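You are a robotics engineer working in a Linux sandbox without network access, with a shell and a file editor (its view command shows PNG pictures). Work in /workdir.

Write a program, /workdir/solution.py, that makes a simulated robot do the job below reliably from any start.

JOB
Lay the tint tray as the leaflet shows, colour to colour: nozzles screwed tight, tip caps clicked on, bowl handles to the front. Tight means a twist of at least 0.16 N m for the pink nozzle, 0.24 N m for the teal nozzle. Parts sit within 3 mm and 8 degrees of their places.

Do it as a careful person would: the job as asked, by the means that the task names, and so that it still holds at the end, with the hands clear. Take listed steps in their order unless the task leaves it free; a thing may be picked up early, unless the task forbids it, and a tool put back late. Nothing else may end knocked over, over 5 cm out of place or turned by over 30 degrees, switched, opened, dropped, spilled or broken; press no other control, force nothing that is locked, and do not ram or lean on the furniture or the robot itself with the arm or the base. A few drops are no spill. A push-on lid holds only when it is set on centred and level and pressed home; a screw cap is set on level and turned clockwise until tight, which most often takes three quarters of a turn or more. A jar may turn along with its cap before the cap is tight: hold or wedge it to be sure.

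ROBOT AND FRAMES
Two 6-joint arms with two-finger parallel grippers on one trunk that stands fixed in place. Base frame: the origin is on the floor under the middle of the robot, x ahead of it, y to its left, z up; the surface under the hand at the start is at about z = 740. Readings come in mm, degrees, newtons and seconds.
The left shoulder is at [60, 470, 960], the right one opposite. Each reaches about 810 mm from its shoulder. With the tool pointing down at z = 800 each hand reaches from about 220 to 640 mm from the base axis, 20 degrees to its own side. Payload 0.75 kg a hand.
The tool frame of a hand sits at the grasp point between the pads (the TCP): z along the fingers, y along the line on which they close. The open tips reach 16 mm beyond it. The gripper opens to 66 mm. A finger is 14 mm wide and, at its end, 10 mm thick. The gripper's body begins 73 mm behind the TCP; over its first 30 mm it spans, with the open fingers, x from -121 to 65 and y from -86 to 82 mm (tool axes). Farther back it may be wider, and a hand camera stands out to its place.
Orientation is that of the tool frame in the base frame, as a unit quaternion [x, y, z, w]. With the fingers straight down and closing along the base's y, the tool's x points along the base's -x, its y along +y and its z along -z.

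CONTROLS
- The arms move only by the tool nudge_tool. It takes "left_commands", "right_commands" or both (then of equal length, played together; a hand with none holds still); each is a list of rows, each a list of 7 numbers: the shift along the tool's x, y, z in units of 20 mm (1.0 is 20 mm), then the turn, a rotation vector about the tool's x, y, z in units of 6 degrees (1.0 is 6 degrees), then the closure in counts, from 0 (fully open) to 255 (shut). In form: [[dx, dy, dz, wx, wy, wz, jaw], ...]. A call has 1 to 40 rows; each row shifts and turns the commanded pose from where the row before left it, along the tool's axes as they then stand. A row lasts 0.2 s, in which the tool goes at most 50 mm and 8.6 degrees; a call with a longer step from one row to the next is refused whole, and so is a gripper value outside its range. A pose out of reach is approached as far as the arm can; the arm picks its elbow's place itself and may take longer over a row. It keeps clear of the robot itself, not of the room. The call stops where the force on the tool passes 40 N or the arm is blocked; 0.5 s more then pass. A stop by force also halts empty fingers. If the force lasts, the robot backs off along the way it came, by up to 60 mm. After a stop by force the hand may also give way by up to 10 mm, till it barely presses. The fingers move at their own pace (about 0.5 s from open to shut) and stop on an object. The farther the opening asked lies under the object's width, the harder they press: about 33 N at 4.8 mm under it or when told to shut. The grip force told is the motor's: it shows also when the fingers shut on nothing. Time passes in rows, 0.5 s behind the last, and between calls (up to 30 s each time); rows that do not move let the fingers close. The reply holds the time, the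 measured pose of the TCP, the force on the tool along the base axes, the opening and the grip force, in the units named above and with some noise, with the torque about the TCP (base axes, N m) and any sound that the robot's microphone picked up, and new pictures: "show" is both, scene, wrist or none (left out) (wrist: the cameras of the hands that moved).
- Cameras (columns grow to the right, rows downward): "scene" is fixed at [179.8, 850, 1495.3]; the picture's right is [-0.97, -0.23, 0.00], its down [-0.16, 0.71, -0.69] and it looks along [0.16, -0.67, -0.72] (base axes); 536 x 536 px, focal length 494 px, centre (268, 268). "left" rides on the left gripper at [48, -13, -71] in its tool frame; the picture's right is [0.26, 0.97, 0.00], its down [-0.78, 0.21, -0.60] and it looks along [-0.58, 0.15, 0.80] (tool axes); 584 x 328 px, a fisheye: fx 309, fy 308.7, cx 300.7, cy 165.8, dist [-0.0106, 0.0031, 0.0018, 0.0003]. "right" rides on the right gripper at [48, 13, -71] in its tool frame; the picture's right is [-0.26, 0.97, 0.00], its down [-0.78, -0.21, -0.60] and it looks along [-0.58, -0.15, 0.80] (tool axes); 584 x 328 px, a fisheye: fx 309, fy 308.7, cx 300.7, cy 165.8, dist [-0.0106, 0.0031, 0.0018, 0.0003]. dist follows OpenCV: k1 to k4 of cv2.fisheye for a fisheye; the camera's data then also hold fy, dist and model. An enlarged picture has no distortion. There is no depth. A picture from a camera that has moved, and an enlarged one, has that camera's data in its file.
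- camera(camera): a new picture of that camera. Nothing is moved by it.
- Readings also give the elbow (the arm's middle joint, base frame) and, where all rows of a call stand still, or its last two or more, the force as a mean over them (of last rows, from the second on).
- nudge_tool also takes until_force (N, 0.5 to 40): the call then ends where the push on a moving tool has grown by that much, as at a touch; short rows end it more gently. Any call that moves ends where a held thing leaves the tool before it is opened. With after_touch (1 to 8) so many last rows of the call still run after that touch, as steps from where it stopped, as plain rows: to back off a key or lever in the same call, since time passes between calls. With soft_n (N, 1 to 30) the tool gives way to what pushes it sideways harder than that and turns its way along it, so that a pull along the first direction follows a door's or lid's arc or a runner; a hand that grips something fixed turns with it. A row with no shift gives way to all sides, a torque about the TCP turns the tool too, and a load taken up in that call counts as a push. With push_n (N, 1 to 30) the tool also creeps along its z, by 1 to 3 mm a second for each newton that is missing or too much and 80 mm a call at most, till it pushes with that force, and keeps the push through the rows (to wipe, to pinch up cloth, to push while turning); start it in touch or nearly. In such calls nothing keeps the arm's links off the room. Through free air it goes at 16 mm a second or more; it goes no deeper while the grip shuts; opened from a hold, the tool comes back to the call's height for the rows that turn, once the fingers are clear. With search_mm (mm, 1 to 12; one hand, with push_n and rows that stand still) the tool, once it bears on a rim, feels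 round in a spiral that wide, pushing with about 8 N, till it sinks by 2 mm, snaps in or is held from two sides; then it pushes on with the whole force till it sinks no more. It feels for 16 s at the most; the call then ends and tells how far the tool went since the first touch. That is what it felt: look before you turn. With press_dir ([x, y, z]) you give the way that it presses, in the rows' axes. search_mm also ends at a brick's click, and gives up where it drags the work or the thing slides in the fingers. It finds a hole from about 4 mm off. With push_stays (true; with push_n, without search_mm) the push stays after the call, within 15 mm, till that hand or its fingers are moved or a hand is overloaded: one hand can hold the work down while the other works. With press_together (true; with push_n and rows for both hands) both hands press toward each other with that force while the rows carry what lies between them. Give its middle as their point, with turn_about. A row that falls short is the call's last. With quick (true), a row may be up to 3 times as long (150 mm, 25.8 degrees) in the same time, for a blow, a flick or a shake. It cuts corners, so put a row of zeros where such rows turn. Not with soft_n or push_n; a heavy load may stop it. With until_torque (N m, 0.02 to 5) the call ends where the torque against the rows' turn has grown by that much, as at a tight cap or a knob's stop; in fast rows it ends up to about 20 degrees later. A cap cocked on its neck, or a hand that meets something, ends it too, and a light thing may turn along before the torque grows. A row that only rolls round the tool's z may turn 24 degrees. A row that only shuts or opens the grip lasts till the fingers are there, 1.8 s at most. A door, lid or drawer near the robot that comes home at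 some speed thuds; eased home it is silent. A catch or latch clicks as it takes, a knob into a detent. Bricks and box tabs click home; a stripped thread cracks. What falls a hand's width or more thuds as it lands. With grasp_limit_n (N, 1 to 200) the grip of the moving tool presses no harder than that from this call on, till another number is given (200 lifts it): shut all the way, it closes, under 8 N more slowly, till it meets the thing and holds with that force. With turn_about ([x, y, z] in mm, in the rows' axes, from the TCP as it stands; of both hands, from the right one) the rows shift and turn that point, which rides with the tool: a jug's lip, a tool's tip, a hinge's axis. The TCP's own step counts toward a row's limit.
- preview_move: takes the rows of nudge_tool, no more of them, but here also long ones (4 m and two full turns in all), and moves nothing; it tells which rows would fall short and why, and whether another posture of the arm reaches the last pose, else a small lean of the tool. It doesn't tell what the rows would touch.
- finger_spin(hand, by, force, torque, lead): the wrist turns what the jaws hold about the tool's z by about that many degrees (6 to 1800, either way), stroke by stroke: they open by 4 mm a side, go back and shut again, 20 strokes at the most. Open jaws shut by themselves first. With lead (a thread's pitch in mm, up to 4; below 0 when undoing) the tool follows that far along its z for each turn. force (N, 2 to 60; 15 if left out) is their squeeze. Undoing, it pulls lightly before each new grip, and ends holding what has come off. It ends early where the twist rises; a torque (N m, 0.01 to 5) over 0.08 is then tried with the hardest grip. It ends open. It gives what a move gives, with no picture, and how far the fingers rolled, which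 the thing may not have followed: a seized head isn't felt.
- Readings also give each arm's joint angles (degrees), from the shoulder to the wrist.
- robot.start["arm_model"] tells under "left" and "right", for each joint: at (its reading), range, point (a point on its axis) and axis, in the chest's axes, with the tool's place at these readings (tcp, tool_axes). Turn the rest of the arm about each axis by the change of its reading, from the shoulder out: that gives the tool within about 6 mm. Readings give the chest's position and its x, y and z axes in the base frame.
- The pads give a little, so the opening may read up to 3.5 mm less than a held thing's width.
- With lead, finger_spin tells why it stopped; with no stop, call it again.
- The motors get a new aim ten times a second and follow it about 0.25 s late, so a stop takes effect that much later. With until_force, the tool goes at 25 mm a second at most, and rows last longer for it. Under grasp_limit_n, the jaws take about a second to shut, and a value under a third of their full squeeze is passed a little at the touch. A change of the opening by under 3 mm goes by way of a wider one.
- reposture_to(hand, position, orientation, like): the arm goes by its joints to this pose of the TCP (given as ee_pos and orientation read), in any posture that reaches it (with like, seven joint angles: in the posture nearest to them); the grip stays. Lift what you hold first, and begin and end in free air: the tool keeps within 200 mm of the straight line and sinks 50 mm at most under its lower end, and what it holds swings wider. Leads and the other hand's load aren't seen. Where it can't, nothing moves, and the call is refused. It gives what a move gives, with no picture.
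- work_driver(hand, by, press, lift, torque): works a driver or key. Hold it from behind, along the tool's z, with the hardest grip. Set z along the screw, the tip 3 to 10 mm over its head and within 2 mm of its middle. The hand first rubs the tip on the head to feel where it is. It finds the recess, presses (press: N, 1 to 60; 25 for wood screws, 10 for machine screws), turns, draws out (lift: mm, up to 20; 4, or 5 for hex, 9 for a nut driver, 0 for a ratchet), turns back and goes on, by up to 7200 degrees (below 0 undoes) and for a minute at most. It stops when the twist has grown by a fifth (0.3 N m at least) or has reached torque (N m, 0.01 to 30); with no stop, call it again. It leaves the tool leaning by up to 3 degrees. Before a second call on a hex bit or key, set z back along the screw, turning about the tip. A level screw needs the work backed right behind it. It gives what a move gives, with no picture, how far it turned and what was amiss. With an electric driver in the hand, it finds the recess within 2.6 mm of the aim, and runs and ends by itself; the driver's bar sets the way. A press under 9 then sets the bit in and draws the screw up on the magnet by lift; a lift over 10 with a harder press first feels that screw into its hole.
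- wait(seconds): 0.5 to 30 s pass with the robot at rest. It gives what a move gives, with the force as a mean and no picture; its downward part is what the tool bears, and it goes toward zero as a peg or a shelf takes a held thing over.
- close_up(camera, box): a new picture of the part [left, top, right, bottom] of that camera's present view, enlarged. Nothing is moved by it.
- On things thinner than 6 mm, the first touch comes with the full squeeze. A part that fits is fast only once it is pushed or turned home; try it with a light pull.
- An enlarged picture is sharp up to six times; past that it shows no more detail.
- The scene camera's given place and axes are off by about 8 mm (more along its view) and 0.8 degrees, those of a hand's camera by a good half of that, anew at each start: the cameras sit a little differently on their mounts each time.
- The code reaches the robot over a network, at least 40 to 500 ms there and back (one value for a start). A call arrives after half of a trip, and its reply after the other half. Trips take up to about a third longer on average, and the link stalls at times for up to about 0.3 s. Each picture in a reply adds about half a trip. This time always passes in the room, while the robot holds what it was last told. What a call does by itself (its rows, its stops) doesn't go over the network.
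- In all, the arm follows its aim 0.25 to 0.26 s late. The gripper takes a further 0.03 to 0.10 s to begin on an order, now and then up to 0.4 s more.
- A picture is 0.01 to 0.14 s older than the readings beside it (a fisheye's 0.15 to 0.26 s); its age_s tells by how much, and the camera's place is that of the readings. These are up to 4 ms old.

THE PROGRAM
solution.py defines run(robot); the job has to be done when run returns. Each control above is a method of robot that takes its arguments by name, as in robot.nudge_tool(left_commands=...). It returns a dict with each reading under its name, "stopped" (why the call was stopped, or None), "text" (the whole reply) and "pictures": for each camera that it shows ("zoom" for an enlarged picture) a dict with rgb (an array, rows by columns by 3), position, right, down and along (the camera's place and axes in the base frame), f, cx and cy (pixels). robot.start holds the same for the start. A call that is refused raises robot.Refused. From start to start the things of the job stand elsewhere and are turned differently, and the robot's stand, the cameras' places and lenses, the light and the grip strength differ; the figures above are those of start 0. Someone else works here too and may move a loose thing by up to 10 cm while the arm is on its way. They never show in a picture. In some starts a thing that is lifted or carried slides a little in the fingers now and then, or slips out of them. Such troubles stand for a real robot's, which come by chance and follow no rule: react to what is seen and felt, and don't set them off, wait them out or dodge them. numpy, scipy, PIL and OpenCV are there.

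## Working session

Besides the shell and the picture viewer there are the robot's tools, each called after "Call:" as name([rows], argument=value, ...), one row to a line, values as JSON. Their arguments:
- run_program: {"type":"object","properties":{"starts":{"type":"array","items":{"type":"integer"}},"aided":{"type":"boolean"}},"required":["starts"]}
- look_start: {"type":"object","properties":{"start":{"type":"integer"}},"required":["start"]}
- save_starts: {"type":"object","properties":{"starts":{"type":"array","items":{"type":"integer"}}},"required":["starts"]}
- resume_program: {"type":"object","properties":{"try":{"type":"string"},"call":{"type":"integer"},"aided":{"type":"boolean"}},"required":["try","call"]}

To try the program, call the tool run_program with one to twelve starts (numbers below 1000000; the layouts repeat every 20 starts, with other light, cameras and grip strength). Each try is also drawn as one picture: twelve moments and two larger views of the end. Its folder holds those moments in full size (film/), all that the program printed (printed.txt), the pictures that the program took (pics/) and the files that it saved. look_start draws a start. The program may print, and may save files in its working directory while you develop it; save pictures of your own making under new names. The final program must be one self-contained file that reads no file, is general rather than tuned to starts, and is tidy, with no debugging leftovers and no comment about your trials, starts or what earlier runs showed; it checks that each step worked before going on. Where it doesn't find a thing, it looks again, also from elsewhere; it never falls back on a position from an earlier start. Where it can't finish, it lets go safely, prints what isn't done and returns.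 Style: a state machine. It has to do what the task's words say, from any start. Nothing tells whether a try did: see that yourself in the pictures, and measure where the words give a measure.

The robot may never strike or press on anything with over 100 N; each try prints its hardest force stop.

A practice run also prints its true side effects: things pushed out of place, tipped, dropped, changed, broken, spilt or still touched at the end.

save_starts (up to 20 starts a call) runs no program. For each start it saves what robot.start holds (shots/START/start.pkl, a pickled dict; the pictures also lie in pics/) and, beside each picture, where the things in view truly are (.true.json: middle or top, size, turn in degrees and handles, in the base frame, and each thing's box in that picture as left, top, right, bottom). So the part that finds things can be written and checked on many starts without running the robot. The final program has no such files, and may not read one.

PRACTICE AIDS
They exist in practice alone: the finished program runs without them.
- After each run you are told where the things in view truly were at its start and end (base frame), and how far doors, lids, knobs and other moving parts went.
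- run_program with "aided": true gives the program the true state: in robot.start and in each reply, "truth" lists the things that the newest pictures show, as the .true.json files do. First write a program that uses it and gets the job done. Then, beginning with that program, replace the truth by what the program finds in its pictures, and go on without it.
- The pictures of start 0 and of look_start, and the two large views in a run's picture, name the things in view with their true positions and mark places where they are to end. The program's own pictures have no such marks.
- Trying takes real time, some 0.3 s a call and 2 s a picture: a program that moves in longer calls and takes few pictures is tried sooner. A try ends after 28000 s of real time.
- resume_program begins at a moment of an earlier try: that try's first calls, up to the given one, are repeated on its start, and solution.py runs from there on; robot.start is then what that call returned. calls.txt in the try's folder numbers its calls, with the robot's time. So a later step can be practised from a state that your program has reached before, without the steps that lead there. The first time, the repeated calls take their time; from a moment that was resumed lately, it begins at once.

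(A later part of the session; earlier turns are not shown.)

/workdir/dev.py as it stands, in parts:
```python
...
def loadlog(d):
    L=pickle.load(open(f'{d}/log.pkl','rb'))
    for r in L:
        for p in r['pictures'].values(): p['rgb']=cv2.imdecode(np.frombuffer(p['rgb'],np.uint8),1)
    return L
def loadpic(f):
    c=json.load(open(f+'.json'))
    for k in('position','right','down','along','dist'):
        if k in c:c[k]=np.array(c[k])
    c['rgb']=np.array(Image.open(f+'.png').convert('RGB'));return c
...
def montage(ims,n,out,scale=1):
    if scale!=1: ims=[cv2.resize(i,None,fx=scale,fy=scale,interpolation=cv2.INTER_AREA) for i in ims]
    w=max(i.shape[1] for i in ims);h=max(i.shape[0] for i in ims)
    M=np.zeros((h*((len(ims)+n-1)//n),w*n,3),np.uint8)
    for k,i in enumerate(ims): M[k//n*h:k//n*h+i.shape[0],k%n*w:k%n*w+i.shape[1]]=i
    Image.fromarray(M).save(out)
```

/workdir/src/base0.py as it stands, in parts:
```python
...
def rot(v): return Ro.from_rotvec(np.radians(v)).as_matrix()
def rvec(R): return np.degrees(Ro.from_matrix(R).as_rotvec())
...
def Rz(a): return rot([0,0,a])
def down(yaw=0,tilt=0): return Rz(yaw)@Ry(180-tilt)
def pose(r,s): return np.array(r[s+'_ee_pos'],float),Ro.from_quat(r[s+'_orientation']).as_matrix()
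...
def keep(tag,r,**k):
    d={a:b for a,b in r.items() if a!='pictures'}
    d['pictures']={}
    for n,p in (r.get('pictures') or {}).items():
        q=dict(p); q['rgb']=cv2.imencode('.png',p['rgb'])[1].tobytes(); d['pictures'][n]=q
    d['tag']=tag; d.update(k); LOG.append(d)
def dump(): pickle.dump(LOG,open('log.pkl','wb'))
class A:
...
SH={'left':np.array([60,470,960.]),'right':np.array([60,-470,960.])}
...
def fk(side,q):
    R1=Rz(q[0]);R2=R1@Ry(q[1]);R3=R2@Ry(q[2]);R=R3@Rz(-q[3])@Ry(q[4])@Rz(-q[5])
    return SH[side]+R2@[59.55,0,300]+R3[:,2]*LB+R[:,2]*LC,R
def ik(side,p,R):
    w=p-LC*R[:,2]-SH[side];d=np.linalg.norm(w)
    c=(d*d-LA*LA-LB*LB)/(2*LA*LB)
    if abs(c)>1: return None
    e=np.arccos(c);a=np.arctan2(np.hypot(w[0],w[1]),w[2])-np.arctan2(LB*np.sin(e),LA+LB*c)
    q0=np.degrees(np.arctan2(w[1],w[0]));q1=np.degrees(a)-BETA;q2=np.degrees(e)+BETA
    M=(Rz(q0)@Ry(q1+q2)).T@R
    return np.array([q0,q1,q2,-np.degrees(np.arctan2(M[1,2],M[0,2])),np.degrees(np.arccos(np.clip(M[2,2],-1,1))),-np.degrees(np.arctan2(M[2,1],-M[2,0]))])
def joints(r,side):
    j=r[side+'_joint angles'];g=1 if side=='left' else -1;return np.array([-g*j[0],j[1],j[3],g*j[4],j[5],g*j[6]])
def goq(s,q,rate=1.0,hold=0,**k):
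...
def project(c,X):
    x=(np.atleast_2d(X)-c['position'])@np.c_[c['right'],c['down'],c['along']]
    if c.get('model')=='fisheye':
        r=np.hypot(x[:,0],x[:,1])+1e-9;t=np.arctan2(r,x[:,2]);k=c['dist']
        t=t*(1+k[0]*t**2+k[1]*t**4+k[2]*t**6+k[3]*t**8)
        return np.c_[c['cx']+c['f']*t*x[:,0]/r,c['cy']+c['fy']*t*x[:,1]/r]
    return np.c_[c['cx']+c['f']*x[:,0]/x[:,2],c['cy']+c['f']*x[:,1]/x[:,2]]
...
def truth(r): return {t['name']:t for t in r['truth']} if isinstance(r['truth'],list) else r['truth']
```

View /workdir/pics/a.png

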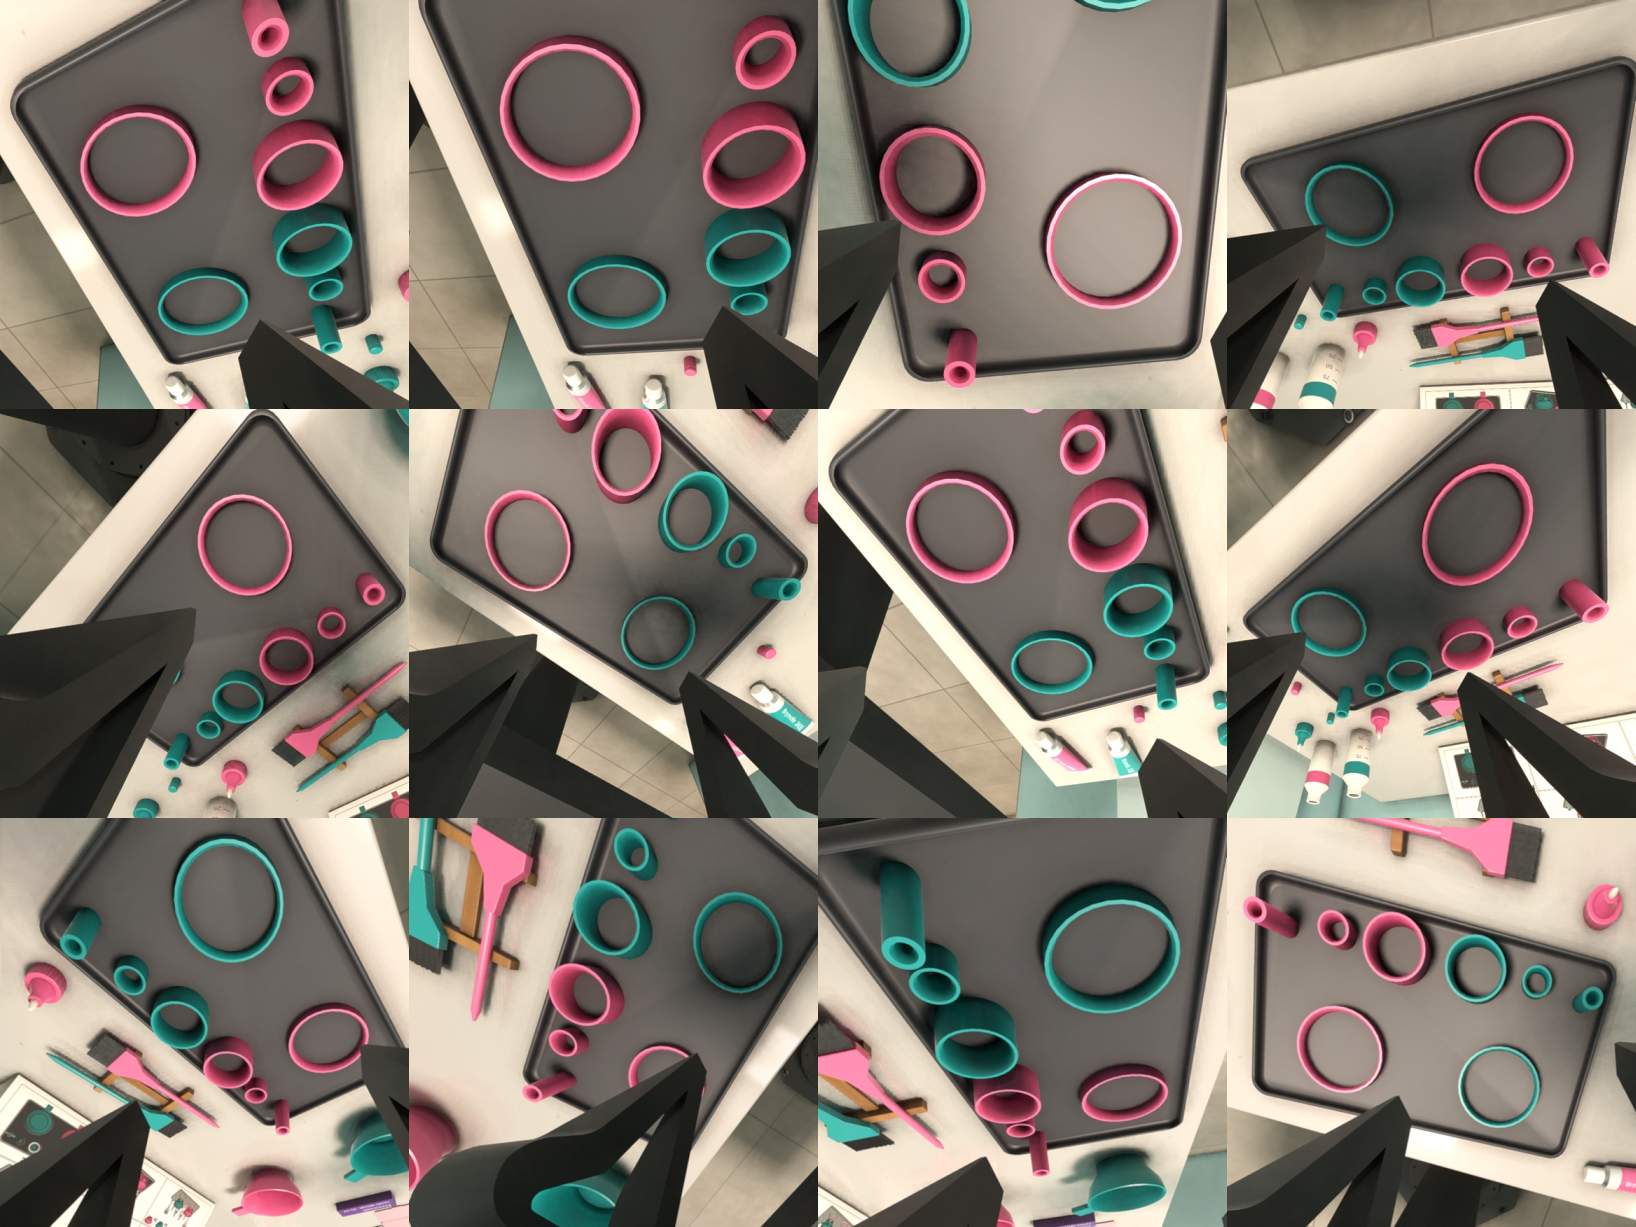

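```bash
cd /workdir; cat > fit0.py <<'E'
from dev import *
from scipy.ndimage import gaussian_filter1d
def circle(x,y,z,r,n=24,ph=0):
    a=(np.arange(n)+ph)*2*np.pi/n
    return np.c_[x+r*np.cos(a),y+r*np.sin(a),np.full(n,z)]
class Shape:
    def __init__(s): s.V=np.zeros((0,3));s.pieces=[]
    def idx(s,V):
        i=np.arange(len(s.V),len(s.V)+len(V));s.V=np.r_[s.V,V];return i
    def add(s,col,V,holes=()): s.pieces.append((col,s.idx(V),[s.idx(h) for h in holes]))
def hull(u):
    h=cv2.convexHull(u.astype(np.float32),returnPoints=False).ravel();return h
def depth_in(poly,pts):
    e=np.roll(poly,-1,0)-poly;n=np.c_[e[:,1],-e[:,0]]/(np.linalg.norm(e,axis=1)[:,None]+1e-9)
    return -((pts@n.T)-(poly*n).sum(1)).max(1)
def walk(idx,U,step):
    p=U[idx];e=np.roll(p,-1,0)-p;l=np.linalg.norm(e,axis=1)+1e-9;c=np.r_[0,np.cumsum(l)]
    n=int(np.clip(c[-1]/step,12,400));s=(np.arange(n)+.5)*c[-1]/n;k=np.searchsorted(c,s)-1;t=(s-c[k])/l[k]
    return idx[k],np.roll(idx,-1)[k],t,p[k]+e[k]*t[:,None],np.c_[e[k,1],-e[k,0]]/l[k,None]
def outline(cam,sh,W,step=6,margin=2.5):
    U=project(cam,W);D=np.linalg.norm(W-cam['position'],axis=1);Z=(W-cam['position'])@cam['along']
    H=[(col,i[hull(U[i])],[h[hull(U[h])] for h in hs],D[i].mean()) for col,i,hs in sh.pieces if Z[i].min()>5]
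    out=[]
    for a,(col,o,hs,d) in enumerate(H):
        if not col: continue
        parts=[walk(o,U,step)]
        for k,h in enumerate(hs):
            w=list(walk(h,U,step));w[4]=-w[4];ok=np.ones(len(w[0]),bool)
            for m,g in enumerate(hs):
                if m!=k: ok&=depth_in(U[g],w[3]+w[4]*margin*.0)>1
            parts.append([x[ok] for x in w])
        i,j,t,u,n=[np.concatenate(x) for x in zip(*parts)]
        ok=np.ones(len(i),bool)
        for b,(c2,o2,hs2,d2) in enumerate(H):
            if b==a or (c2!=col and d2>d): continue
            cov=depth_in(U[o2],u)>-margin
            if hs2: cov&=~np.all([depth_in(U[g],u)>margin for g in hs2],0)
            ok&=~cov
        out.append([i[ok],j[ok],t[ok],u[ok],n[ok],np.full(ok.sum(),col)])
    return [np.concatenate(x) for x in zip(*out)]
def feature(cam):
    if 'feat' not in cam:
        im=cam['rgb'].astype(np.float32);cam['feat']=im[...,0]-im[...,1]
    return cam['feat']
def sample(F,pts): return cv2.remap(F,pts[...,0].astype(np.float32)-.5,pts[...,1].astype(np.float32)-.5,cv2.INTER_LINEAR,borderMode=cv2.BORDER_REPLICATE)
def edges(cam,u,n,col,w):
    F=feature(cam);s=np.arange(-w-3,w+4,dtype=float)
    P=sample(F,u[:,None]+n[:,None]*s[None,:,None])*col[:,None]
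    G=-gaussian_filter1d(P,1.0,axis=1,order=1)[:,2:-2];s=s[2:-2]
    pk=(G[:,1:-1]>=G[:,:-2])&(G[:,1:-1]>G[:,2:])
    inner=P[:,1:-5];outer=P[:,6:] if False else P[:,5:-1]
    ok=pk&(inner>18)&(outer<0.55*inner+4)
    sc=np.where(ok,np.minimum(G[:,1:-1],15)*np.exp(-.5*(s[1:-1]/(0.8*w))**2),0)
    k=sc.argmax(1)+1;r=np.arange(len(k));a,b,c=G[r,k-1],G[r,k],G[r,k+1]
    off=s[k]+.5*(a-c)/np.minimum(a-2*b+c,-1e-6)
    h,wd=F.shape;v=u+n*off[:,None]
    good=(sc.max(1)>2)&(v[:,0]>3)&(v[:,0]<wd-3)&(v[:,1]>3)&(v[:,1]<h-3)
    return off,good
def moved(cam,x):
    c=dict(cam);R=rot(x[3:6]);c['position']=cam['position']+x[:3]
    for k in('right','down','along'):c[k]=R@cam[k]
    return c
def coarse(cam,sh,W,rng=60):
    i,j,t,u,n,col=outline(cam,sh,W,12);F=feature(cam);M=np.clip((np.abs(F)-15)/20,0,1)*np.sign(F);M=cv2.GaussianBlur(M,(0,0),2)
    M=np.pad(M,1);h,w=M.shape;best=(-1,)
    ok=(u>0).all(1)&(u<584).all(1);u,n,col=u[ok],n[ok],col[ok];X=(W[i]*(1-t[:,None])+W[j]*t[:,None])[ok]
    g=np.arange(-rng,rng+1,3);dx,dy=[a.ravel() for a in np.meshgrid(g,g)];c=u.mean(0)
    for ang in(-6,-3,0,3,6):
      for sc in(.94,1,1.06):
        v=c+(u-c)@Rz(ang)[:2,:2].T*sc
        def get(p): return M[np.clip(p[:,1,None]+dy+1,0,h-1).astype(int),np.clip(p[:,0,None]+dx+1,0,w-1).astype(int)]
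        S=(col[:,None]*(get(v-n*3)-get(v+n*4))).mean(0);k=S.argmax()
        if S[k]>best[0]:best=(S[k],v+[dx[k],dy[k]])
    from scipy.optimize import least_squares
    x=least_squares(lambda x:np.r_[(project(moved(cam,x),X)-best[1]).ravel()/10,x[:3]/6,x[3:]/4],np.zeros(6)).x
    return moved(cam,x)
def refine(cam,sh,W,ws=(14,10,7,4,3,3)):
    for w in ws:
        i,j,t,u,n,col=outline(cam,sh,W);off,g=edges(cam,u,n,col,w)
        X=(W[i]*(1-t[:,None])+W[j]*t[:,None])[g];n=n[g];tg=u[g]+n*off[g,None];x=np.zeros(6)
        f=lambda x:((project(moved(cam,x),X)-tg)*n).sum(1)
        r=f(x);J=np.array([(f(e*.01)-r)/.01 for e in np.eye(6)]).T
        for _ in range(4):
            e=r+J@x;wt=1/(1+(e/max(.5,w/4))**2);x=-np.linalg.solve(J.T@(J*wt[:,None])+np.eye(6)*1e-2,J.T@(wt*r))
        cam=moved(cam,x);e=f(x)
    return cam,(i[g],j[g],t[g],tg,n),np.median(np.abs(e)),g.sum()
def draw(cam,sh,W):
    im=cam['rgb'].copy();i,j,t,u,n,col=outline(cam,sh,W,4)
    for p in u:
        if 0<=p[0]<im.shape[1] and 0<=p[1]<im.shape[0]: im[int(p[1]),int(p[0])]=(255,255,0)
    return im
def tray(p):
    sh=Shape();z0=p[0]
    for k in range(4):
        x,y,ro,ri,h,rt=p[1+6*k:7+6*k]
        for col in(1,-1):
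            sh.add(col,np.r_[circle(x,y*col,z0,ro,48),circle(x,y*col,h,ro,48)],[circle(x,y*col,z0,ri,48),circle(x,y*col,h-3,ri,48),circle(x,y*col,h,rt,48)])
    return sh
E
cat > f1.py <<'E'
from fit0 import *
from scipy.optimize import least_squares
from scipy.sparse import lil_matrix
p=np.array([4, 62,36,27,23,32,24, 66,92,13.5,9.5,24,10.5, 60,140,9,4.5,52,6, -38,80,41.5,38,16,39.])
obs=[]
for s in(14,2,3):
    L=loadlog(f'runs/005_start{s}');tr=truth(L[0])['tint tray']
    Rt=Rz(tr['yaw']+90);pt=np.r_[tr['centre'][:2],740]
    for k,r in enumerate(L):
        if r['tag']=='zoom':
            c=r['pictures']['zoom'];sh=tray(p);W=sh.V@Rt.T+pt
            try: c2=refine(coarse(c,sh,W),sh,W)
            except Exception as e: print('fail',s,k);continue
            obs.append(dict(s=s,k=k,cam0=c,cam=c2[0],Rt=Rt,pt=pt,r=L[k-1],side=r['side'],res=c2[2],n=c2[3]))
print([(round(o['res'],1),o['n']) for o in obs])
obs=[o for o in obs if o['n']>120]
for it in range(5):
    sh=tray(p);H=np.zeros((len(p),len(p)));g=np.zeros(len(p));dV=[(tray(p+e*.01).V-sh.V)/.01 for e in np.eye(len(p))]
    for o in obs:
        W=sh.V@o['Rt'].T+o['pt'];o['cam'],(i,j,t,tg,n),o['res'],o['n']=refine(o['cam'],sh,W,(6,4) if it<2 else (3,))
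        pts=lambda W:W[i]*(1-t[:,None])+W[j]*t[:,None]
        f=lambda c,W:((project(c,pts(W))-tg)*n).sum(1)
        r=f(o['cam'],W);Jc=np.array([(f(moved(o['cam'],e*.01),W)-r)/.01 for e in np.eye(6)]).T
        Jp=np.array([(f(o['cam'],W+d@o['Rt'].T*.01)-r)/.01 for d in dV]).T
        w=np.sqrt(1/(1+(r/.7)**2));Jc*=w[:,None];Jp*=w[:,None];r=r*w
        Q=np.linalg.qr(Jc)[0];Jp-=Q@(Q.T@Jp);r=r-Q@(Q.T@r);H+=Jp.T@Jp;g+=Jp.T@r
    pr=np.full(len(p),1e-1);pr[[14,13,17]]=1e8
    p=p-np.linalg.solve(H+np.diag(pr),g);print(p[0],p[1:].reshape(4,6),np.median([o['res'] for o in obs]))
print([(round(o['res'],2),o['n']) for o in obs])
sh=tray(p)
montage([draw(o['cam'],sh,sh.V@o['Rt'].T+o['pt']) for o in obs[:6]],3,'pics/a.png')
for o in obs:
    for c in('cam','cam0'): o[c]={k:v for k,v in o[c].items() if k not in('rgb','feat')}
pickle.dump(obs,open('obs1.pkl','wb'))
E
time python3 f1.py 2>&1 | sed 's/np.float64//g;s/np.int64//g'
```

```text
[((0.8), (528)), ((0.7), (444)), ((0.8), (578)), ((0.8), (541)), ((0.8), (498)), ((0.5), (489)), ((0.5), (468)), ((0.6), (551)), ((0.6), (488)), ((0.8), (402)), ((0.7), (316)), ((0.7), (314)), ((0.5), (316)), ((0.7), (411)), ((0.5), (436)), ((0.5), (431)), ((0.7), (448)), ((0.6), (440)), ((0.6), (478)), ((0.7), (465)), ((0.9), (512)), ((0.7), (410)), ((0.5), (411)), ((0.5), (419)), ((0.7), (443)), ((0.3), (400)), ((0.5), (434)), ((0.5), (389)), ((0.9), (535)), ((0.4), (432)), ((0.6), (458)), ((0.9), (432)), ((0.6), (370)), ((0.5), (451)), ((0.9), (462)), ((0.9), (411)), ((0.8), (506)), ((0.5), (410)), ((0.4), (436)), ((0.4), (299)), ((0.7), (436)), ((0.7), (496)), ((0.5), (424)), ((0.6), (389)), ((0.5), (390)), ((0.6), (313)), ((0.4), (437)), ((0.4), (450)), ((0.6), (429)), ((0.4), (512)), ((0.7), (456)), ((0.6), (427)), ((0.5), (395)), ((0.5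), (412)), ((0.6), (495)), ((0.4), (379)), ((0.5), (396)), ((0.8), (530)), ((1.0), (501)), ((0.9), (569)), ((0.7), (503)), ((0.6), (581)), ((0.6), (587)), ((0.6), (483)), ((0.4), (440)), ((0.7), (405)), ((0.5), (411)), ((0.5), (417)), ((0.4), (386)), ((0.5), (404)), ((0.4), (347)), ((0.4), (368)), ((0.5), (369)), ((0.5), (459)), ((0.6), (420)), ((0.5), (359)), ((0.6), (410)), ((0.7), (320)), ((0.6), (508)), ((0.6), (458)), ((0.6), (410)), ((0.4), (351)), ((0.4), (340)), ((0.6), (442))]
6.947005310744686 [[ 62.04  36.01  26.91  22.98  32.13  24.63]
 [ 66.01  92.    13.4    9.56  25.11  11.11]
 [ 60.   140.     8.9    4.12  52.     6.  ]
 [-38.    80.02  41.17  37.27  17.86  38.61]] 0.6069120191576172
7.150704964611579 [[ 62.06  36.02  26.89  22.99  32.2   24.81]
 [ 66.04  92.02  13.39   9.57  25.26  11.45]
 [ 60.   140.     8.89   4.08  52.     6.  ]
 [-37.95  80.04  41.11  37.16  18.05  38.73]] 0.1952432903380869
7.206007736032202 [[ 62.06  36.02  26.89  22.99  32.22  24.82]
 [ 66.04  92.02  13.39   9.57  25.3   11.56]
 [ 60.   140.     8.89   4.07  52.     6.  ]
 [-37.94  80.04  41.09  37.12  18.14  38.81]] 0.20304569820114332
7.224063780828619 [[ 62.07  36.02  26.89  22.99  32.23  24.82]
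 [ 66.05  92.02  13.39   9.56  25.31  11.57]
 [ 60.   140.     8.89   4.07  52.     6.  ]
 [-37.94  80.05  41.08  37.11  18.17  38.84]] 0.18327196886205
7.2310984821162645 [[ 62.07  36.02  26.89  22.99  32.23  24.82]
 [ 66.05  92.02  13.39   9.56  25.31  11.56]
 [ 60.   140.     8.89   4.07  52.     6.  ]
 [-37.93  80.05  41.07  37.1   18.19  38.85]] 0.1809379007518483
[((0.17), (509)), ((0.2), (435)), ((0.22), (565)), ((0.17), (561)), ((0.2), (492)), ((0.25), (498)), ((0.24), (497)), ((0.23), (580)), ((0.19), (506)), ((0.15), (418)), ((0.17), (333)), ((0.14), (315)), ((0.18), (324)), ((0.2), (410)), ((0.27), (477)), ((0.27), (476)), ((0.22), (432)), ((0.27), (481)), ((0.22), (473)), ((0.15), (454)), ((0.16), (506)), ((0.2), (409)), ((0.16), (457)), ((0.18), (466)), ((0.18), (430)), ((0.21), (411)), ((0.2), (463)), ((0.18), (396)), ((0.2), (520)), ((0.19), (456)), ((0.18), (485)), ((0.2), (516)), ((0.2), (389)), ((0.29), (484)), ((0.23), (470)), ((0.21), (411)), ((0.21), (515)), ((0.21), (407)), ((0.25), (474)), ((0.26), (322)), ((0.16), (482)), ((0.19), (525)), ((0.18), (472)), ((0.19), (438)), ((0.17), (387)), ((0.13), (294)), ((0.17), (464)), ((0.16), (475)), ((0.28), (468)), ((0.25), (554)), ((0.13), (446)), ((0.16), (448)), ((0.13), (406)), ((0.16), (427)), ((0.17), (526)), ((0.18), (405)), ((0.19), (432)), ((0.13), (525)), ((0.15), (487)), ((0.15), (580)), ((0.16), (509)), ((0.17), (612)), ((0.18), (618)), ((0.16), (519)), ((0.16), (491)), ((0.13), (444)), ((0.15), (449)), ((0.15), (444)), ((0.18), (434)), ((0.12), (422)), ((0.19), (380)), ((0.19), (401)), ((0.13), (416)), ((0.16), (503)), ((0.14), (418)), ((0.15), (349)), ((0.14), (406)), ((0.17), (336)), ((0.21), (558)), ((0.22), (503)), ((0.24), (450)), ((0.17), (394)), ((0.2), (377)), ((0.22), (467))]
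real	1m3.557s
user	0m55.751s
sys	0m7.914s
```

```bash
cd /workdir; cat > f2.py <<'E'
from fit0 import *
obs=pickle.load(open('obs1.pkl','rb'))
def RC(c): 
    U,_,V=np.linalg.svd(np.c_[c['right'],c['down'],c['along']]);return U@V
for o in obs:
    p,R=pose(o['r'],o['side']);M=RC(o['cam'])@RC(o['cam0']).T
    pt=o['cam']['position']+M@(p-o['cam0']['position'])
    q=joints(o['r'],o['side']);qt=ik(o['side'],pt,M@R)
    if o['s']!=2: print(o['s'],o['side'][0],np.round(q).astype(int),'dp',np.round(pt-p,1),'dR',np.round(rvec(M),1),'tool',np.round(R.T@rvec(M),1),'dq',np.round(qt-q,1) if qt is not None else None)
E
python3 f2.py
```

```text
14 l [ -23   13   80   17   91 -106] dp [-5.   4.6 -2.4] dR [0.2 0.8 0.3] tool [ 0.6 -0.3 -0.5] dq [ 0.3 -0.8  1.7  0.1 -0.   0. ]
14 l [-48   7 102  11  58 -40] dp [-5.3  1.3 -3. ] dR [0.7 1.2 0.6] tool [ 0.9  0.8 -0.9] dq [-0.3  0.1  0.4  0.2  0.7  1. ]
14 l [-26  20  83  21  77 -92] dp [-4.9  3.4 -2.3] dR [0.2 1.1 0.3] tool [ 0.9 -0.2 -0.7] dq [ 0.3 -0.3  1.   0.2  0.5  0.2]
14 l [-30  19  83  20  80 -91] dp [-4.7  3.8 -1.8] dR [0.2 1.  0.4] tool [ 0.8 -0.3 -0.7] dq [ 0.3 -0.5  1.2  0.3  0.3  0.2]
14 l [-36   2 106  14  65 -62] dp [-5.8  1.7 -3.1] dR [0.4 1.2 0.5] tool [ 1.   0.3 -0.8] dq [-0.2 -0.3  0.9  0.4  0.3  0.7]
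14 l [-27  37  62  29  82 -93] dp [-4.4  3.5 -1.5] dR [0.2 1.  0.1] tool [ 0.9 -0.2 -0.6] dq [ 0.2 -0.6  1.4  0.2  0.2  0.1]
14 l [-42  37  54  10  86 118] dp [ 2.8 -0.8 -2. ] dR [-0.4  1.   0.4] tool [-0.7  0.7 -0.6] dq [ 0.4  1.1 -1.5  0.9  0.8  0. ]
14 l [-43  34  50  11  85 118] dp [ 3.4 -1.4 -2.9] dR [-0.3  1.   0.4] tool [-0.7  0.5 -0.6] dq [ 0.4  1.5 -1.9  0.8  1.1  0.3]
14 l [-39  22  68   0  91 -43] dp [-5.9  3.7 -2.7] dR [0.4 1.2 0.6] tool [ 1.2  0.5 -0.6] dq [ 0.1 -0.6  1.5  0.5  0.3  0.5]
14 l [-61  21  76  -6  76  36] dp [-2.5 -1.7 -2.8] dR [0.5 1.5 0.8] tool [ 0.   1.6 -0.8] dq [ 0.1  1.  -1.2  0.9  1.4  0.6]
14 l [-57  22  78   0  78  52] dp [-2.3 -3.1 -2.1] dR [0.3 1.4 0.7] tool [-0.2  1.4 -0.8] dq [-0.   1.  -1.2  0.9  1.2  0.8]
14 l [-60  26  80   1  72  56] dp [-1.1 -3.  -2. ] dR [0.4 1.4 0.8] tool [-0.4  1.4 -0.8] dq [ 0.1  1.2 -1.5  0.9  1.3  0.5]
14 l [-42  25  65   0  94 -12] dp [-6.2  1.1 -2.5] dR [0.4 1.3 0.6] tool [ 0.9  1.1 -0.5] dq [-0.1 -0.3  1.   0.7  0.4  0.9]
14 l [-35  -3 103   8  64 -24] dp [-5.6 -0.9 -3.4] dR [0.2 1.5 0.5] tool [ 0.9  1.  -0.8] dq [-0.4  0.   0.3  0.4  0.7  1. ]
14 l [-57  46  40 -11  92 -99] dp [ 0.3  7.4 -2.9] dR [0.7 0.4 0.8] tool [ 1.  -0.1 -0.6] dq [ 0.4 -1.1  2.6 -0.  -0.5  0.5]
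14 l [ -59   46   43  -10   93 -100] dp [ 0.1  7.4 -3.7] dR [0.8 0.4 0.8] tool [ 1.  -0.1 -0.6] dq [ 0.4 -0.9  2.4 -0.1 -0.5  0.5]
14 l [-32 -10 119  18  48 -40] dp [-4.9 -1.7 -3.5] dR [0.1 1.5 0.4] tool [ 0.9  0.8 -0.9] dq [-0.5  0.2  0.2  0.3  0.6  1.1]
14 l [ -40   26   63   -4   79 -158] dp [ 2.7  6.7 -3.1] dR [-0.2  0.5  0.7] tool [-0.1 -0.4 -0.7] dq [ 1.  -0.2  0.9  0.5 -0.3 -0.2]
14 l [ -22   38   42   25  106 -104] dp [-4.6  5.8 -2.4] dR [0.2 0.8 0. ] tool [ 0.6 -0.4 -0.3] dq [ 0.4 -1.5  3.2  0.1 -0.7 -0.7]
14 l [ -22   39   41   28  105 -102] dp [-5.4  4.3 -2.7] dR [ 0.4  1.  -0.1] tool [ 0.9 -0.3 -0.4] dq [ 0.2 -1.4  3.1 -0.  -0.5 -0.5]
14 l [ -24   30   67   27   90 -102] dp [-4.7  3.9 -1.2] dR [0.3 0.9 0.1] tool [ 0.7 -0.3 -0.5] dq [ 0.2 -0.7  1.4  0.2  0.3 -0.1]
14 l [-56  22  87  -3  58  10] dp [-3.6 -1.  -3.3] dR [0.7 1.4 0.8] tool [ 0.3  1.5 -0.9] dq [-0.2  0.9 -1.   0.6  1.5  0.9]
14 l [-55  30  64  10  75 133] dp [ 4.4 -1.8 -2.3] dR [-0.1  0.9  0.5] tool [-0.7  0.3 -0.7] dq [ 0.5  1.2 -1.6  0.8  0.8  0.1]
14 l [-52  29  63  13  79 131] dp [ 3.9 -3.  -2.4] dR [-0.   0.3  0.6] tool [-0.1  0.1 -0.7] dq [ 0.1  1.2 -1.5 -0.   0.4  0.6]
14 r [53 15 84 -5 63 17] dp [-1.7  0.5  2.7] dR [-3.3 -4.5  1.8] tool [ 4.4  1.4 -3.6] dq [ 2.4 -0.2 -0.3  6.2  0.3 -1.5]
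14 r [53 36 50  1 84 -5] dp [-2.3  1.9  4.3] dR [-3.2 -4.5  0.7] tool [ 5.3 -0.6 -1.7] dq [ 2.4  0.1 -0.6  5.9  0.6 -1.3]
14 r [ 61  49  30   9 104  76] dp [-1.3  3.1  7.8] dR [-2.3 -5.5 -0. ] tool [2.3 5.5 0.4] dq [ 2.2  0.7 -2.   6.   1.  -0.9]
14 r [ 64  51  36   8 103  78] dp [-0.5  3.3  7.5] dR [-2.4 -5.7  0.7] tool [1.7 6.  0.4] dq [ 2.3  0.8 -2.2  6.   1.4 -1. ]
14 r [ 27  26  77 -33  67  74] dp [-4.  -0.1 -4.7] dR [-5.2 -2.5  2.4] tool [ 0.7  5.3 -3.2] dq [ 2.1  0.  -1.   6.3  0.7 -1.5]
14 r [59 40 41  2 99 85] dp [0.5 2.5 5.1] dR [-2.5 -5.5  0.2] tool [ 1.2  5.9 -0.2] dq [ 2.4  0.3 -1.3  6.1  0.5 -1.1]
14 r [ 22  18  96 -49  65  98] dp [-7.2 -1.6 -8.3] dR [-5.2 -1.9  3.6] tool [-1.7  5.5 -3.2] dq [ 1.9 -0.1 -0.7  6.2  0.3 -1.4]
14 r [ 23  16  95 -51  66 103] dp [-6.8 -1.2 -9.7] dR [-5.2 -2.   3.3] tool [-2.2  5.3 -3.1] dq [ 1.9  0.1 -0.9  6.3  0.3 -1.3]
14 r [ 65  31  63  10  80 -60] dp [-2.2  4.7  7.6] dR [-2.  -4.8  1.4] tool [ 2.1 -4.5 -1.9] dq [ 2.3  0.4 -1.4  5.3  1.1 -1.1]
14 r [ 53  32  55   7  79 157] dp [-0.3  4.6  6.9] dR [-2.4 -4.7  0.8] tool [-4.   2.9 -2. ] dq [ 2.2  0.1 -0.8  5.6  0.  -1.1]
14 r [ 44  29  74 -18  76  81] dp [ 1.  -1.2 -0.3] dR [-4.1 -4.2  2.3] tool [ 0.8  5.7 -2.6] dq [ 2.1  0.2 -1.2  6.1  0.7 -1.3]
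14 r [ 41  27  77 -16  74  76] dp [1.2 0.2 1.2] dR [-4.1 -3.9  2.6] tool [ 1.2  5.5 -2.8] dq [ 2.2  0.3 -1.6  6.   1.  -1.2]
14 r [ 34  25  73 -27  79  82] dp [-0.5 -2.1 -4. ] dR [-4.9 -3.3  2. ] tool [ 0.3  5.8 -2.2] dq [ 2.   0.1 -1.1  6.1  0.5 -1.2]
14 r [ 69  30  64  16  72 -47] dp [-4.2  4.8  8.8] dR [-1.7 -4.9  1.4] tool [ 2.8 -3.8 -2.5] dq [ 2.4  0.3 -1.1  5.4  1.1 -1. ]
14 r [ 61  41  36  10 105  74] dp [-0.8  3.2  7.3] dR [-2.3 -5.6 -0.1] tool [2.5 5.5 0.5] dq [ 2.4  0.6 -1.6  6.2  0.7 -1.1]
14 r [ 56  45  39  13 103  74] dp [ 0.9  5.3 10.1] dR [-2.6 -5.5  0.5] tool [2.7 5.4 0.5] dq [ 2.3  0.9 -2.7  6.   1.2 -0.7]
3 l [-60  40  38 -18 103 -90] dp [ 1.7 -4.7  2.5] dR [ 2.2 -3.9  3. ] tool [ 0.5  4.4 -3. ] dq [-1.5  3.7 -6.1 -4.7  3.6  2.4]
3 l [-28  34  57  19  89 -84] dp [ 1.6  1.3 -2.6] dR [ 4.4 -0.7  2. ] tool [ 0.2  4.3 -2.3] dq [-1.3  0.9 -1.9 -4.2  1.3  4. ]
3 l [-29   4 106  26  71 -93] dp [ 0.6  4.  -4.1] dR [ 4.2 -0.5  0.7] tool [ 0.8  4.  -1.3] dq [-1.4  0.5 -0.8 -4.2  0.5  4.1]
3 l [-32   0 104  25  71 -94] dp [ 1.1  3.1 -4.4] dR [ 4.2 -0.5  1.3] tool [ 0.9  4.1 -1.5] dq [-1.6  0.6 -0.9 -4.5  0.7  4.4]
3 l [-28  16  86  22  70 -71] dp [ 0.3  2.8 -3.1] dR [ 3.8 -0.3  1.3] tool [-0.6  3.8 -1.2] dq [-1.3  0.4 -1.  -4.2  0.8  4. ]
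3 l [-41  34  55   3  90 -66] dp [3.  0.7 0.3] dR [ 3.6 -2.2  2.3] tool [-1.2  4.1 -2.3] dq [-1.3  1.3 -2.2 -4.2  1.7  3.6]
3 l [-47  32  60   2  89 -67] dp [3.4 0.3 0. ] dR [ 3.4 -2.8  2.1] tool [-1.2  4.2 -2.3] dq [-1.4  1.2 -2.1 -4.2  1.5  3.7]
3 l [-45  28  58   3  86 -66] dp [ 2.3 -0.1 -0.2] dR [ 3.3 -2.3  2.5] tool [-1.2  4.1 -2. ] dq [-1.5  1.2 -2.  -4.4  1.6  3.7]
3 l [ -55   35   52   -1   88 -159] dp [ 1.2 -3.5 -1.1] dR [ 3.  -3.3  2.5] tool [ 4.5  1.  -2.1] dq [-1.8  1.9 -2.8 -4.7  2.   3.9]
3 l [-50  28  78  19  68 113] dp [-2.5  0.8 -5. ] dR [ 3.7 -2.3  1.1] tool [ 1.2 -4.2 -1. ] dq [-1.9  0.3 -0.5 -5.   0.3  4.9]
3 l [ -39   24   69   13   95 -113] dp [ 3.1 -0.  -2.5] dR [ 4.4 -2.3  2. ] tool [ 2.3  4.  -2.8] dq [-1.7  1.1 -1.8 -4.2  1.   4.1]
3 l [ -39   24   70   13   93 -110] dp [ 2.9  0.7 -2.6] dR [ 4.4 -2.1  2. ] tool [ 2.1  3.9 -2.8] dq [-1.5  1.1 -1.6 -4.2  1.1  4. ]
3 l [-58  40  51 -18  93 -77] dp [ 3.1 -3.3  3.4] dR [ 2.4 -4.   2.1] tool [-0.5  4.5 -2.4] dq [-1.4  1.9 -3.1 -4.3  2.2  3.1]
3 l [-69  26  80 -19  71  80] dp [-0.3 -1.8  1.3] dR [ 1.2 -4.   1. ] tool [-1.1 -4.1 -0.8] dq [-1.8  0.6 -0.2 -4.5  0.8  4.1]
3 l [ -47   40   52   -2   88 -111] dp [ 2.7 -1.3  0.2] dR [ 3.3 -3.   2.2] tool [ 2.   4.1 -2.2] dq [-1.6  1.4 -2.3 -4.4  1.6  3.8]
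3 l [ -51   39   52   -1   83 -112] dp [ 1.6 -2.  -0.9] dR [ 3.1 -2.8  2.2] tool [ 2.3  3.8 -1.7] dq [-1.6  1.6 -2.7 -4.5  2.   3.8]
3 l [-57  26  69   1  86 119] dp [-0.8 -1.5 -1.8] dR [ 3.  -3.8  1.9] tool [ 1.9 -4.3 -2. ] dq [-2.2  0.8 -0.7 -4.8  0.6  4.5]
3 l [-52  28  63   3  92  50] dp [ 0.2  0.7 -0.7] dR [ 3.3 -3.2  2.3] tool [-3.2 -3.2 -2.5] dq [-1.7  0.4 -0.4 -4.4  0.5  4.2]
3 l [-62  10 102  -9  54  29] dp [ 0.6  0.6 -0.2] dR [ 1.8 -2.8  0.8] tool [-3.2 -1.2  0.1] dq [-1.5  0.4 -0.1 -4.6  0.7  4.2]
3 l [-60  11 104 -11  55  26] dp [1.6 1.5 0.8] dR [ 1.9 -2.6  0.9] tool [-3.3 -0.8 -0.2] dq [-1.3  0.3 -0.1 -4.3  0.9  4. ]
3 r [66  6 93 -2 60  2] dp [-5.1 -4.2  0.9] dR [ 1.4 -0.6  1.7] tool [-0.6 -1.5 -1.7] dq [ 0.1 -2.1  2.9 -0.8 -2.5  2.1]
3 r [ 69  58  14  -1 105 -79] dp [-11.9   4.    3.3] dR [ 1.9 -0.3  2.4] tool [-1.9  0.2 -2.4] dq [ 1.1 -6.9 13.1 -0.4 -8.   1.4]
3 r [ 69  45  41  10  87 118] dp [1.2 7.1 3.1] dR [ 1.  -0.2  2.3] tool [ 1.4  0.2 -2.1] dq [-0.1  1.  -2.4 -0.6  0.   2.4]
3 r [ 68  44  41   7  88 118] dp [1.8 6.  3.7] dR [ 0.8 -0.3  2.1] tool [ 1.1  0.2 -1.9] dq [-0.   1.2 -2.7 -0.3  0.6  2.2]
3 r [ 61  56  14  -2 102 105] dp [3.9 6.1 6.2] dR [ 1.9 -0.8  2.2] tool [ 2.   0.1 -2.3] dq None
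3 r [61 36 45 -3 89 78] dp [1.7 0.4 2.5] dR [ 1.6 -0.6  2.1] tool [ 1.4 -0.9 -2.1] dq [-0.4 -1.3  1.9 -0.7 -2.1  2.5]
3 r [ 58  50  18  -8 105  88] dp [3.5 3.  9.9] dR [ 2.9 -1.6  2.2] tool [ 3.  -0.5 -2.5] dq [-0.3 -2.9  3.8 -0.5 -3.9  2.8]
3 r [54 50 25 -6 99 88] dp [3.8 0.2 4.3] dR [ 1.7 -0.6  2.2] tool [ 1.5 -0.8 -2.3] dq [-0.6 -1.3  1.8 -0.9 -1.9  2.7]
```

```bash
cd /workdir; cat > f3.py <<'E'
from fit0 import *
from scipy.optimize import least_squares
obs=pickle.load(open('obs1.pkl','rb'))
def RC(c): 
    U,_,V=np.linalg.svd(np.c_[c['right'],c['down'],c['along']]);return U@V
for s in (14,3,2):
  st=pickle.load(open(f'shots/{s}/start.pkl','rb'))
  for side in('left','right'):
    O=[o for o in obs if o['s']==s and o['side']==side]
    if len(O)<8: continue
    p0,R0=pose(st,side);c=st['pictures'][side];R0=fk(side,joints(st,side))[1];cp=R0.T@(c['position']-p0);cR=R0.T@RC(c)
    for o in O:
        R=RC(o['cam0'])@cR.T;p=o['cam0']['position']-R@cp;o['q']=ik(side,p,R)
        if o['q'] is None: o['q']=joints(o['r'],side)
        o['lag']=o['q']-o['r']['cq']
    for mode in('off','off+mount','+sag','+lag'):
        def res(x,full=False):
            out=[]
            for o in O:
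                q=o['q']+x[:6]
                pw,Rw=fk(side,o['q']);r=np.hypot(*(pw-SH[side])[:2])/500;fa=np.sin(np.radians(o['q'][1]+o['q'][2]))
                q=q+np.array([0,x[15]*r+x[18]*np.sin(np.radians(o['q'][1])),x[16]*fa,0,x[17]*np.hypot(*Rw[:2,2]),0])+x[19:25]*np.tanh(o['lag']/.3)
                p,R=fk(side,q);pc=p+R@(cp+x[6:9]);Rc=R@rot(x[9:12])@cR
                Mt=Rz(x[14]);pm=Mt@(o['cam']['position']-o['pt'])+o['pt']+[x[12],x[13],0]
                out.append(np.r_[pc-pm,rvec(Rc@(Mt@RC(o['cam'])).T)*5])
            out=np.array(out)
            if full: return out
            sg=np.r_[[5]*6,[5]*3,[.5]*3,.3,.3,.3,[1]*4,[.3]*6]
            if mode=='off': sg[6:12]=1e-4
            if mode in('off','off+mount'): sg[15:]=1e-4
            if mode!='+lag': sg[19:]=1e-4
            return np.r_[out.ravel()/.7,x/sg]
        x=least_squares(res,np.zeros(25),loss='soft_l1').x;e=res(x,True)
        print(s,side,mode,'rms',np.sqrt((e**2).mean(0))/[1,1,1,5,5,5],'off',x[:6],'mount',x[6:12],'sag',x[15:19],'lag',x[19:] if mode=='+lag' else '')
E
python3 f3.py
```

```text
14 left off rms [2.33 2.63 0.66 0.4  0.37 0.11] off [ 0.26  0.35 -0.14  0.47  0.94 -0.61] mount [ 0. -0.  0.  0.  0.  0.] sag [-0. -0.  0. -0.] lag 
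14 left off+mount rms [0.35 0.61 0.5  0.09 0.14 0.05] off [ 0.34  0.22 -0.44  0.57  1.07  0.18] mount [ 1.24 -4.21  2.75  0.17  0.45  0.02] sag [-0. -0.  0. -0.] lag 
14 left +sag rms [0.35 0.62 0.49 0.09 0.14 0.05] off [ 0.35  0.31 -0.26  0.57  1.02  0.16] mount [ 1.24 -4.17  2.71  0.16  0.45  0.02] sag [-0.09 -0.19  0.17  0.01] lag 
14 left +lag rms [0.35 0.62 0.49 0.08 0.14 0.05] off [ 0.34  0.31 -0.31  0.53  1.04  0.17] mount [ 1.26 -4.17  2.8   0.16  0.46  0.02] sag [-0.11 -0.15  0.17  0.05] lag [0.04 0.01 0.01 0.08 0.03 0.01]
14 right off rms [1.44 1.48 0.78 0.23 0.29 0.19] off [ 2.24  0.1  -0.83  5.97  0.39 -1.12] mount [ 0. -0. -0.  0.  0.  0.] sag [ 0.  0. -0.  0.] lag 
14 right off+mount rms [0.42 0.4  0.69 0.11 0.08 0.07] off [ 2.22  0.48 -0.86  5.62  0.13 -1.09] mount [ 0.94  0.11 -4.16  0.19  0.38  0.01] sag [ 0.  0. -0.  0.] lag 
14 right +sag rms [0.41 0.42 0.57 0.11 0.08 0.07] off [ 2.23 -0.3  -1.09  5.64  0.11 -1.13] mount [ 0.99  0.1  -4.15  0.17  0.37  0.01] sag [ 0.76  0.28 -0.05 -0.1 ] lag 
14 right +lag rms [0.33 0.38 0.49 0.11 0.09 0.06] off [ 2.23  0.06 -0.96  5.56  0.08 -1.17] mount [ 0.98  0.17 -4.1   0.16  0.35  0.01] sag [ 0.32  0.18 -0.09  0.12] lag [ 0.03 -0.02  0.07  0.13  0.08  0.03]
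3 left off rms [1.94 2.18 1.39 0.24 0.18 0.27] off [-1.37  0.61 -0.79 -4.35  0.81  3.4 ] mount [ 0.  0. -0.  0. -0. -0.] sag [ 0. -0. -0.  0.] lag 
3 left off+mount rms [0.53 0.97 1.45 0.14 0.13 0.17] off [-1.53  0.84 -0.38 -4.38  0.2   2.85] mount [ 0.82  2.75 -4.46  0.05 -0.05 -0.05] sag [ 0. -0. -0.  0.] lag 
3 left +sag rms [0.56 0.73 1.28 0.14 0.12 0.18] off [-1.55  0.3   3.49 -4.39  0.38  2.98] mount [ 0.87  2.57 -3.8   0.08 -0.06 -0.05] sag [ 0.51 -4.02 -0.38  0.02] lag 
3 left +lag rms [0.55 0.64 1.36 0.15 0.09 0.18] off [-1.6   0.37  1.99 -4.33  0.71  3.07] mount [ 0.85  2.39 -3.95  0.14 -0.08 -0.05] sag [ 0.47 -2.37 -0.51  0.11] lag [ 0.06 -0.07  0.13 -0.08 -0.4   0.04]
3 right off rms [5.44 3.14 1.81 0.44 0.33 0.16] off [-0.34 -1.4   2.06 -0.67 -2.23  2.79] mount [ 0. -0. -0. -0. -0.  0.] sag [0. 0. 0. 0.] lag 
3 right off+mount rms [0.79 1.03 2.33 0.5  0.33 0.1 ] off [ 0.37 -1.14  0.95 -0.55 -1.4   1.92] mount [ 6.99 -1.66  3.26 -0.14 -0.01  0.01] sag [0. 0. 0. 0.] lag 
3 right +sag rms [0.8  1.08 1.58 0.39 0.25 0.1 ] off [ 0.38 -2.11 -4.9  -0.53 -1.2   1.84] mount [ 7.08 -1.65  3.93 -0.1   0.02  0.01] sag [0.89 5.69 0.4  0.07] lag 
3 right +lag rms [0.68 1.21 1.78 0.4  0.27 0.09] off [ 0.39 -2.08 -2.9  -0.53 -1.21  1.79] mount [ 7.11 -1.65  3.48 -0.07  0.04  0.01] sag [ 0.96  3.69  0.41 -0.03] lag [ 0.   -0.01  0.01  0.01 -0.12 -0.02]
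2 left off rms [2.67 3.26 1.18 0.46 0.46 0.26] off [ 0.03 -0.3   1.23 -0.86 -1.68 -1.99] mount [ 0.  0.  0. -0. -0. -0.] sag [ 0. -0.  0.  0.] lag 
2 left off+mount rms [0.67 0.23 0.65 0.08 0.08 0.05] off [-0.29 -0.22  0.5  -0.84 -0.94 -1.85] mount [ 3.94  2.09  3.34 -0.49 -0.48 -0.01] sag [ 0.  0. -0.  0.] lag 
2 left +sag rms [0.63 0.22 0.56 0.07 0.09 0.04] off [-0.29 -0.57  0.43 -0.84 -0.91 -1.82] mount [ 3.96  2.04  3.37 -0.5  -0.47 -0.01] sag [ 0.43  0.08 -0.08 -0.13] lag 
2 left +lag rms [0.59 0.21 0.52 0.07 0.08 0.05] off [-0.27 -0.59  0.36 -0.69 -0.94 -1.78] mount [ 4.05  2.    3.21 -0.49 -0.47 -0.01] sag [ 0.49  0.15 -0.05 -0.17] lag [-0.03 -0.01 -0.02 -0.16 -0.    0.02]
```

```bash
cd /workdir; ls -l --time-style=full-iso runs/005_start*/printed.txt; cat > exp/e3.py <<'E'
def run(robot):
    keep('start',robot.start)
    arms={s:A(robot,s) for s in('left','right')}
    a=arms['left']
    for p,R in(([400,250,900],down(0,0)),([450,20,900],down(-50,15))):
        q=ik('left',np.array(p,float),R)
        arms['right'].goq(ik('right',np.array([250,-250,1000.]),down(45,0)))
        a.goq(q-2*np.array([1,1,-1,1,1,1]),hold=3)
        for d in [3,.3,.3,-.3,-.3,-.3,-.3,-.3,-.3,-.3,-.3,-.5,-.5,-.5,0,0,0,.5,.5,.5,.5,.5,.5,.5,.5,-4,1.5,0,0,2.5,-1.5,0,0]:
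            q=ik('left',a.p,a.R)+d*np.array([.4,1,-1,.6,.6,.6])
            r=a.goq(q)
    dump()
E
cat src/base0.py exp/e3.py > solution.py
```

```text
-rw-r--r-- 1 agent agent 2892 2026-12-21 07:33:27.601352806 +0000 runs/005_start14/printed.txt
-rw-r--r-- 1 agent agent 1137 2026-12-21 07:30:37.421360361 +0000 runs/005_start2/printed.txt
-rw-r--r-- 1 agent agent 1998 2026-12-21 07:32:11.649356178 +0000 runs/005_start3/printed.txt
```

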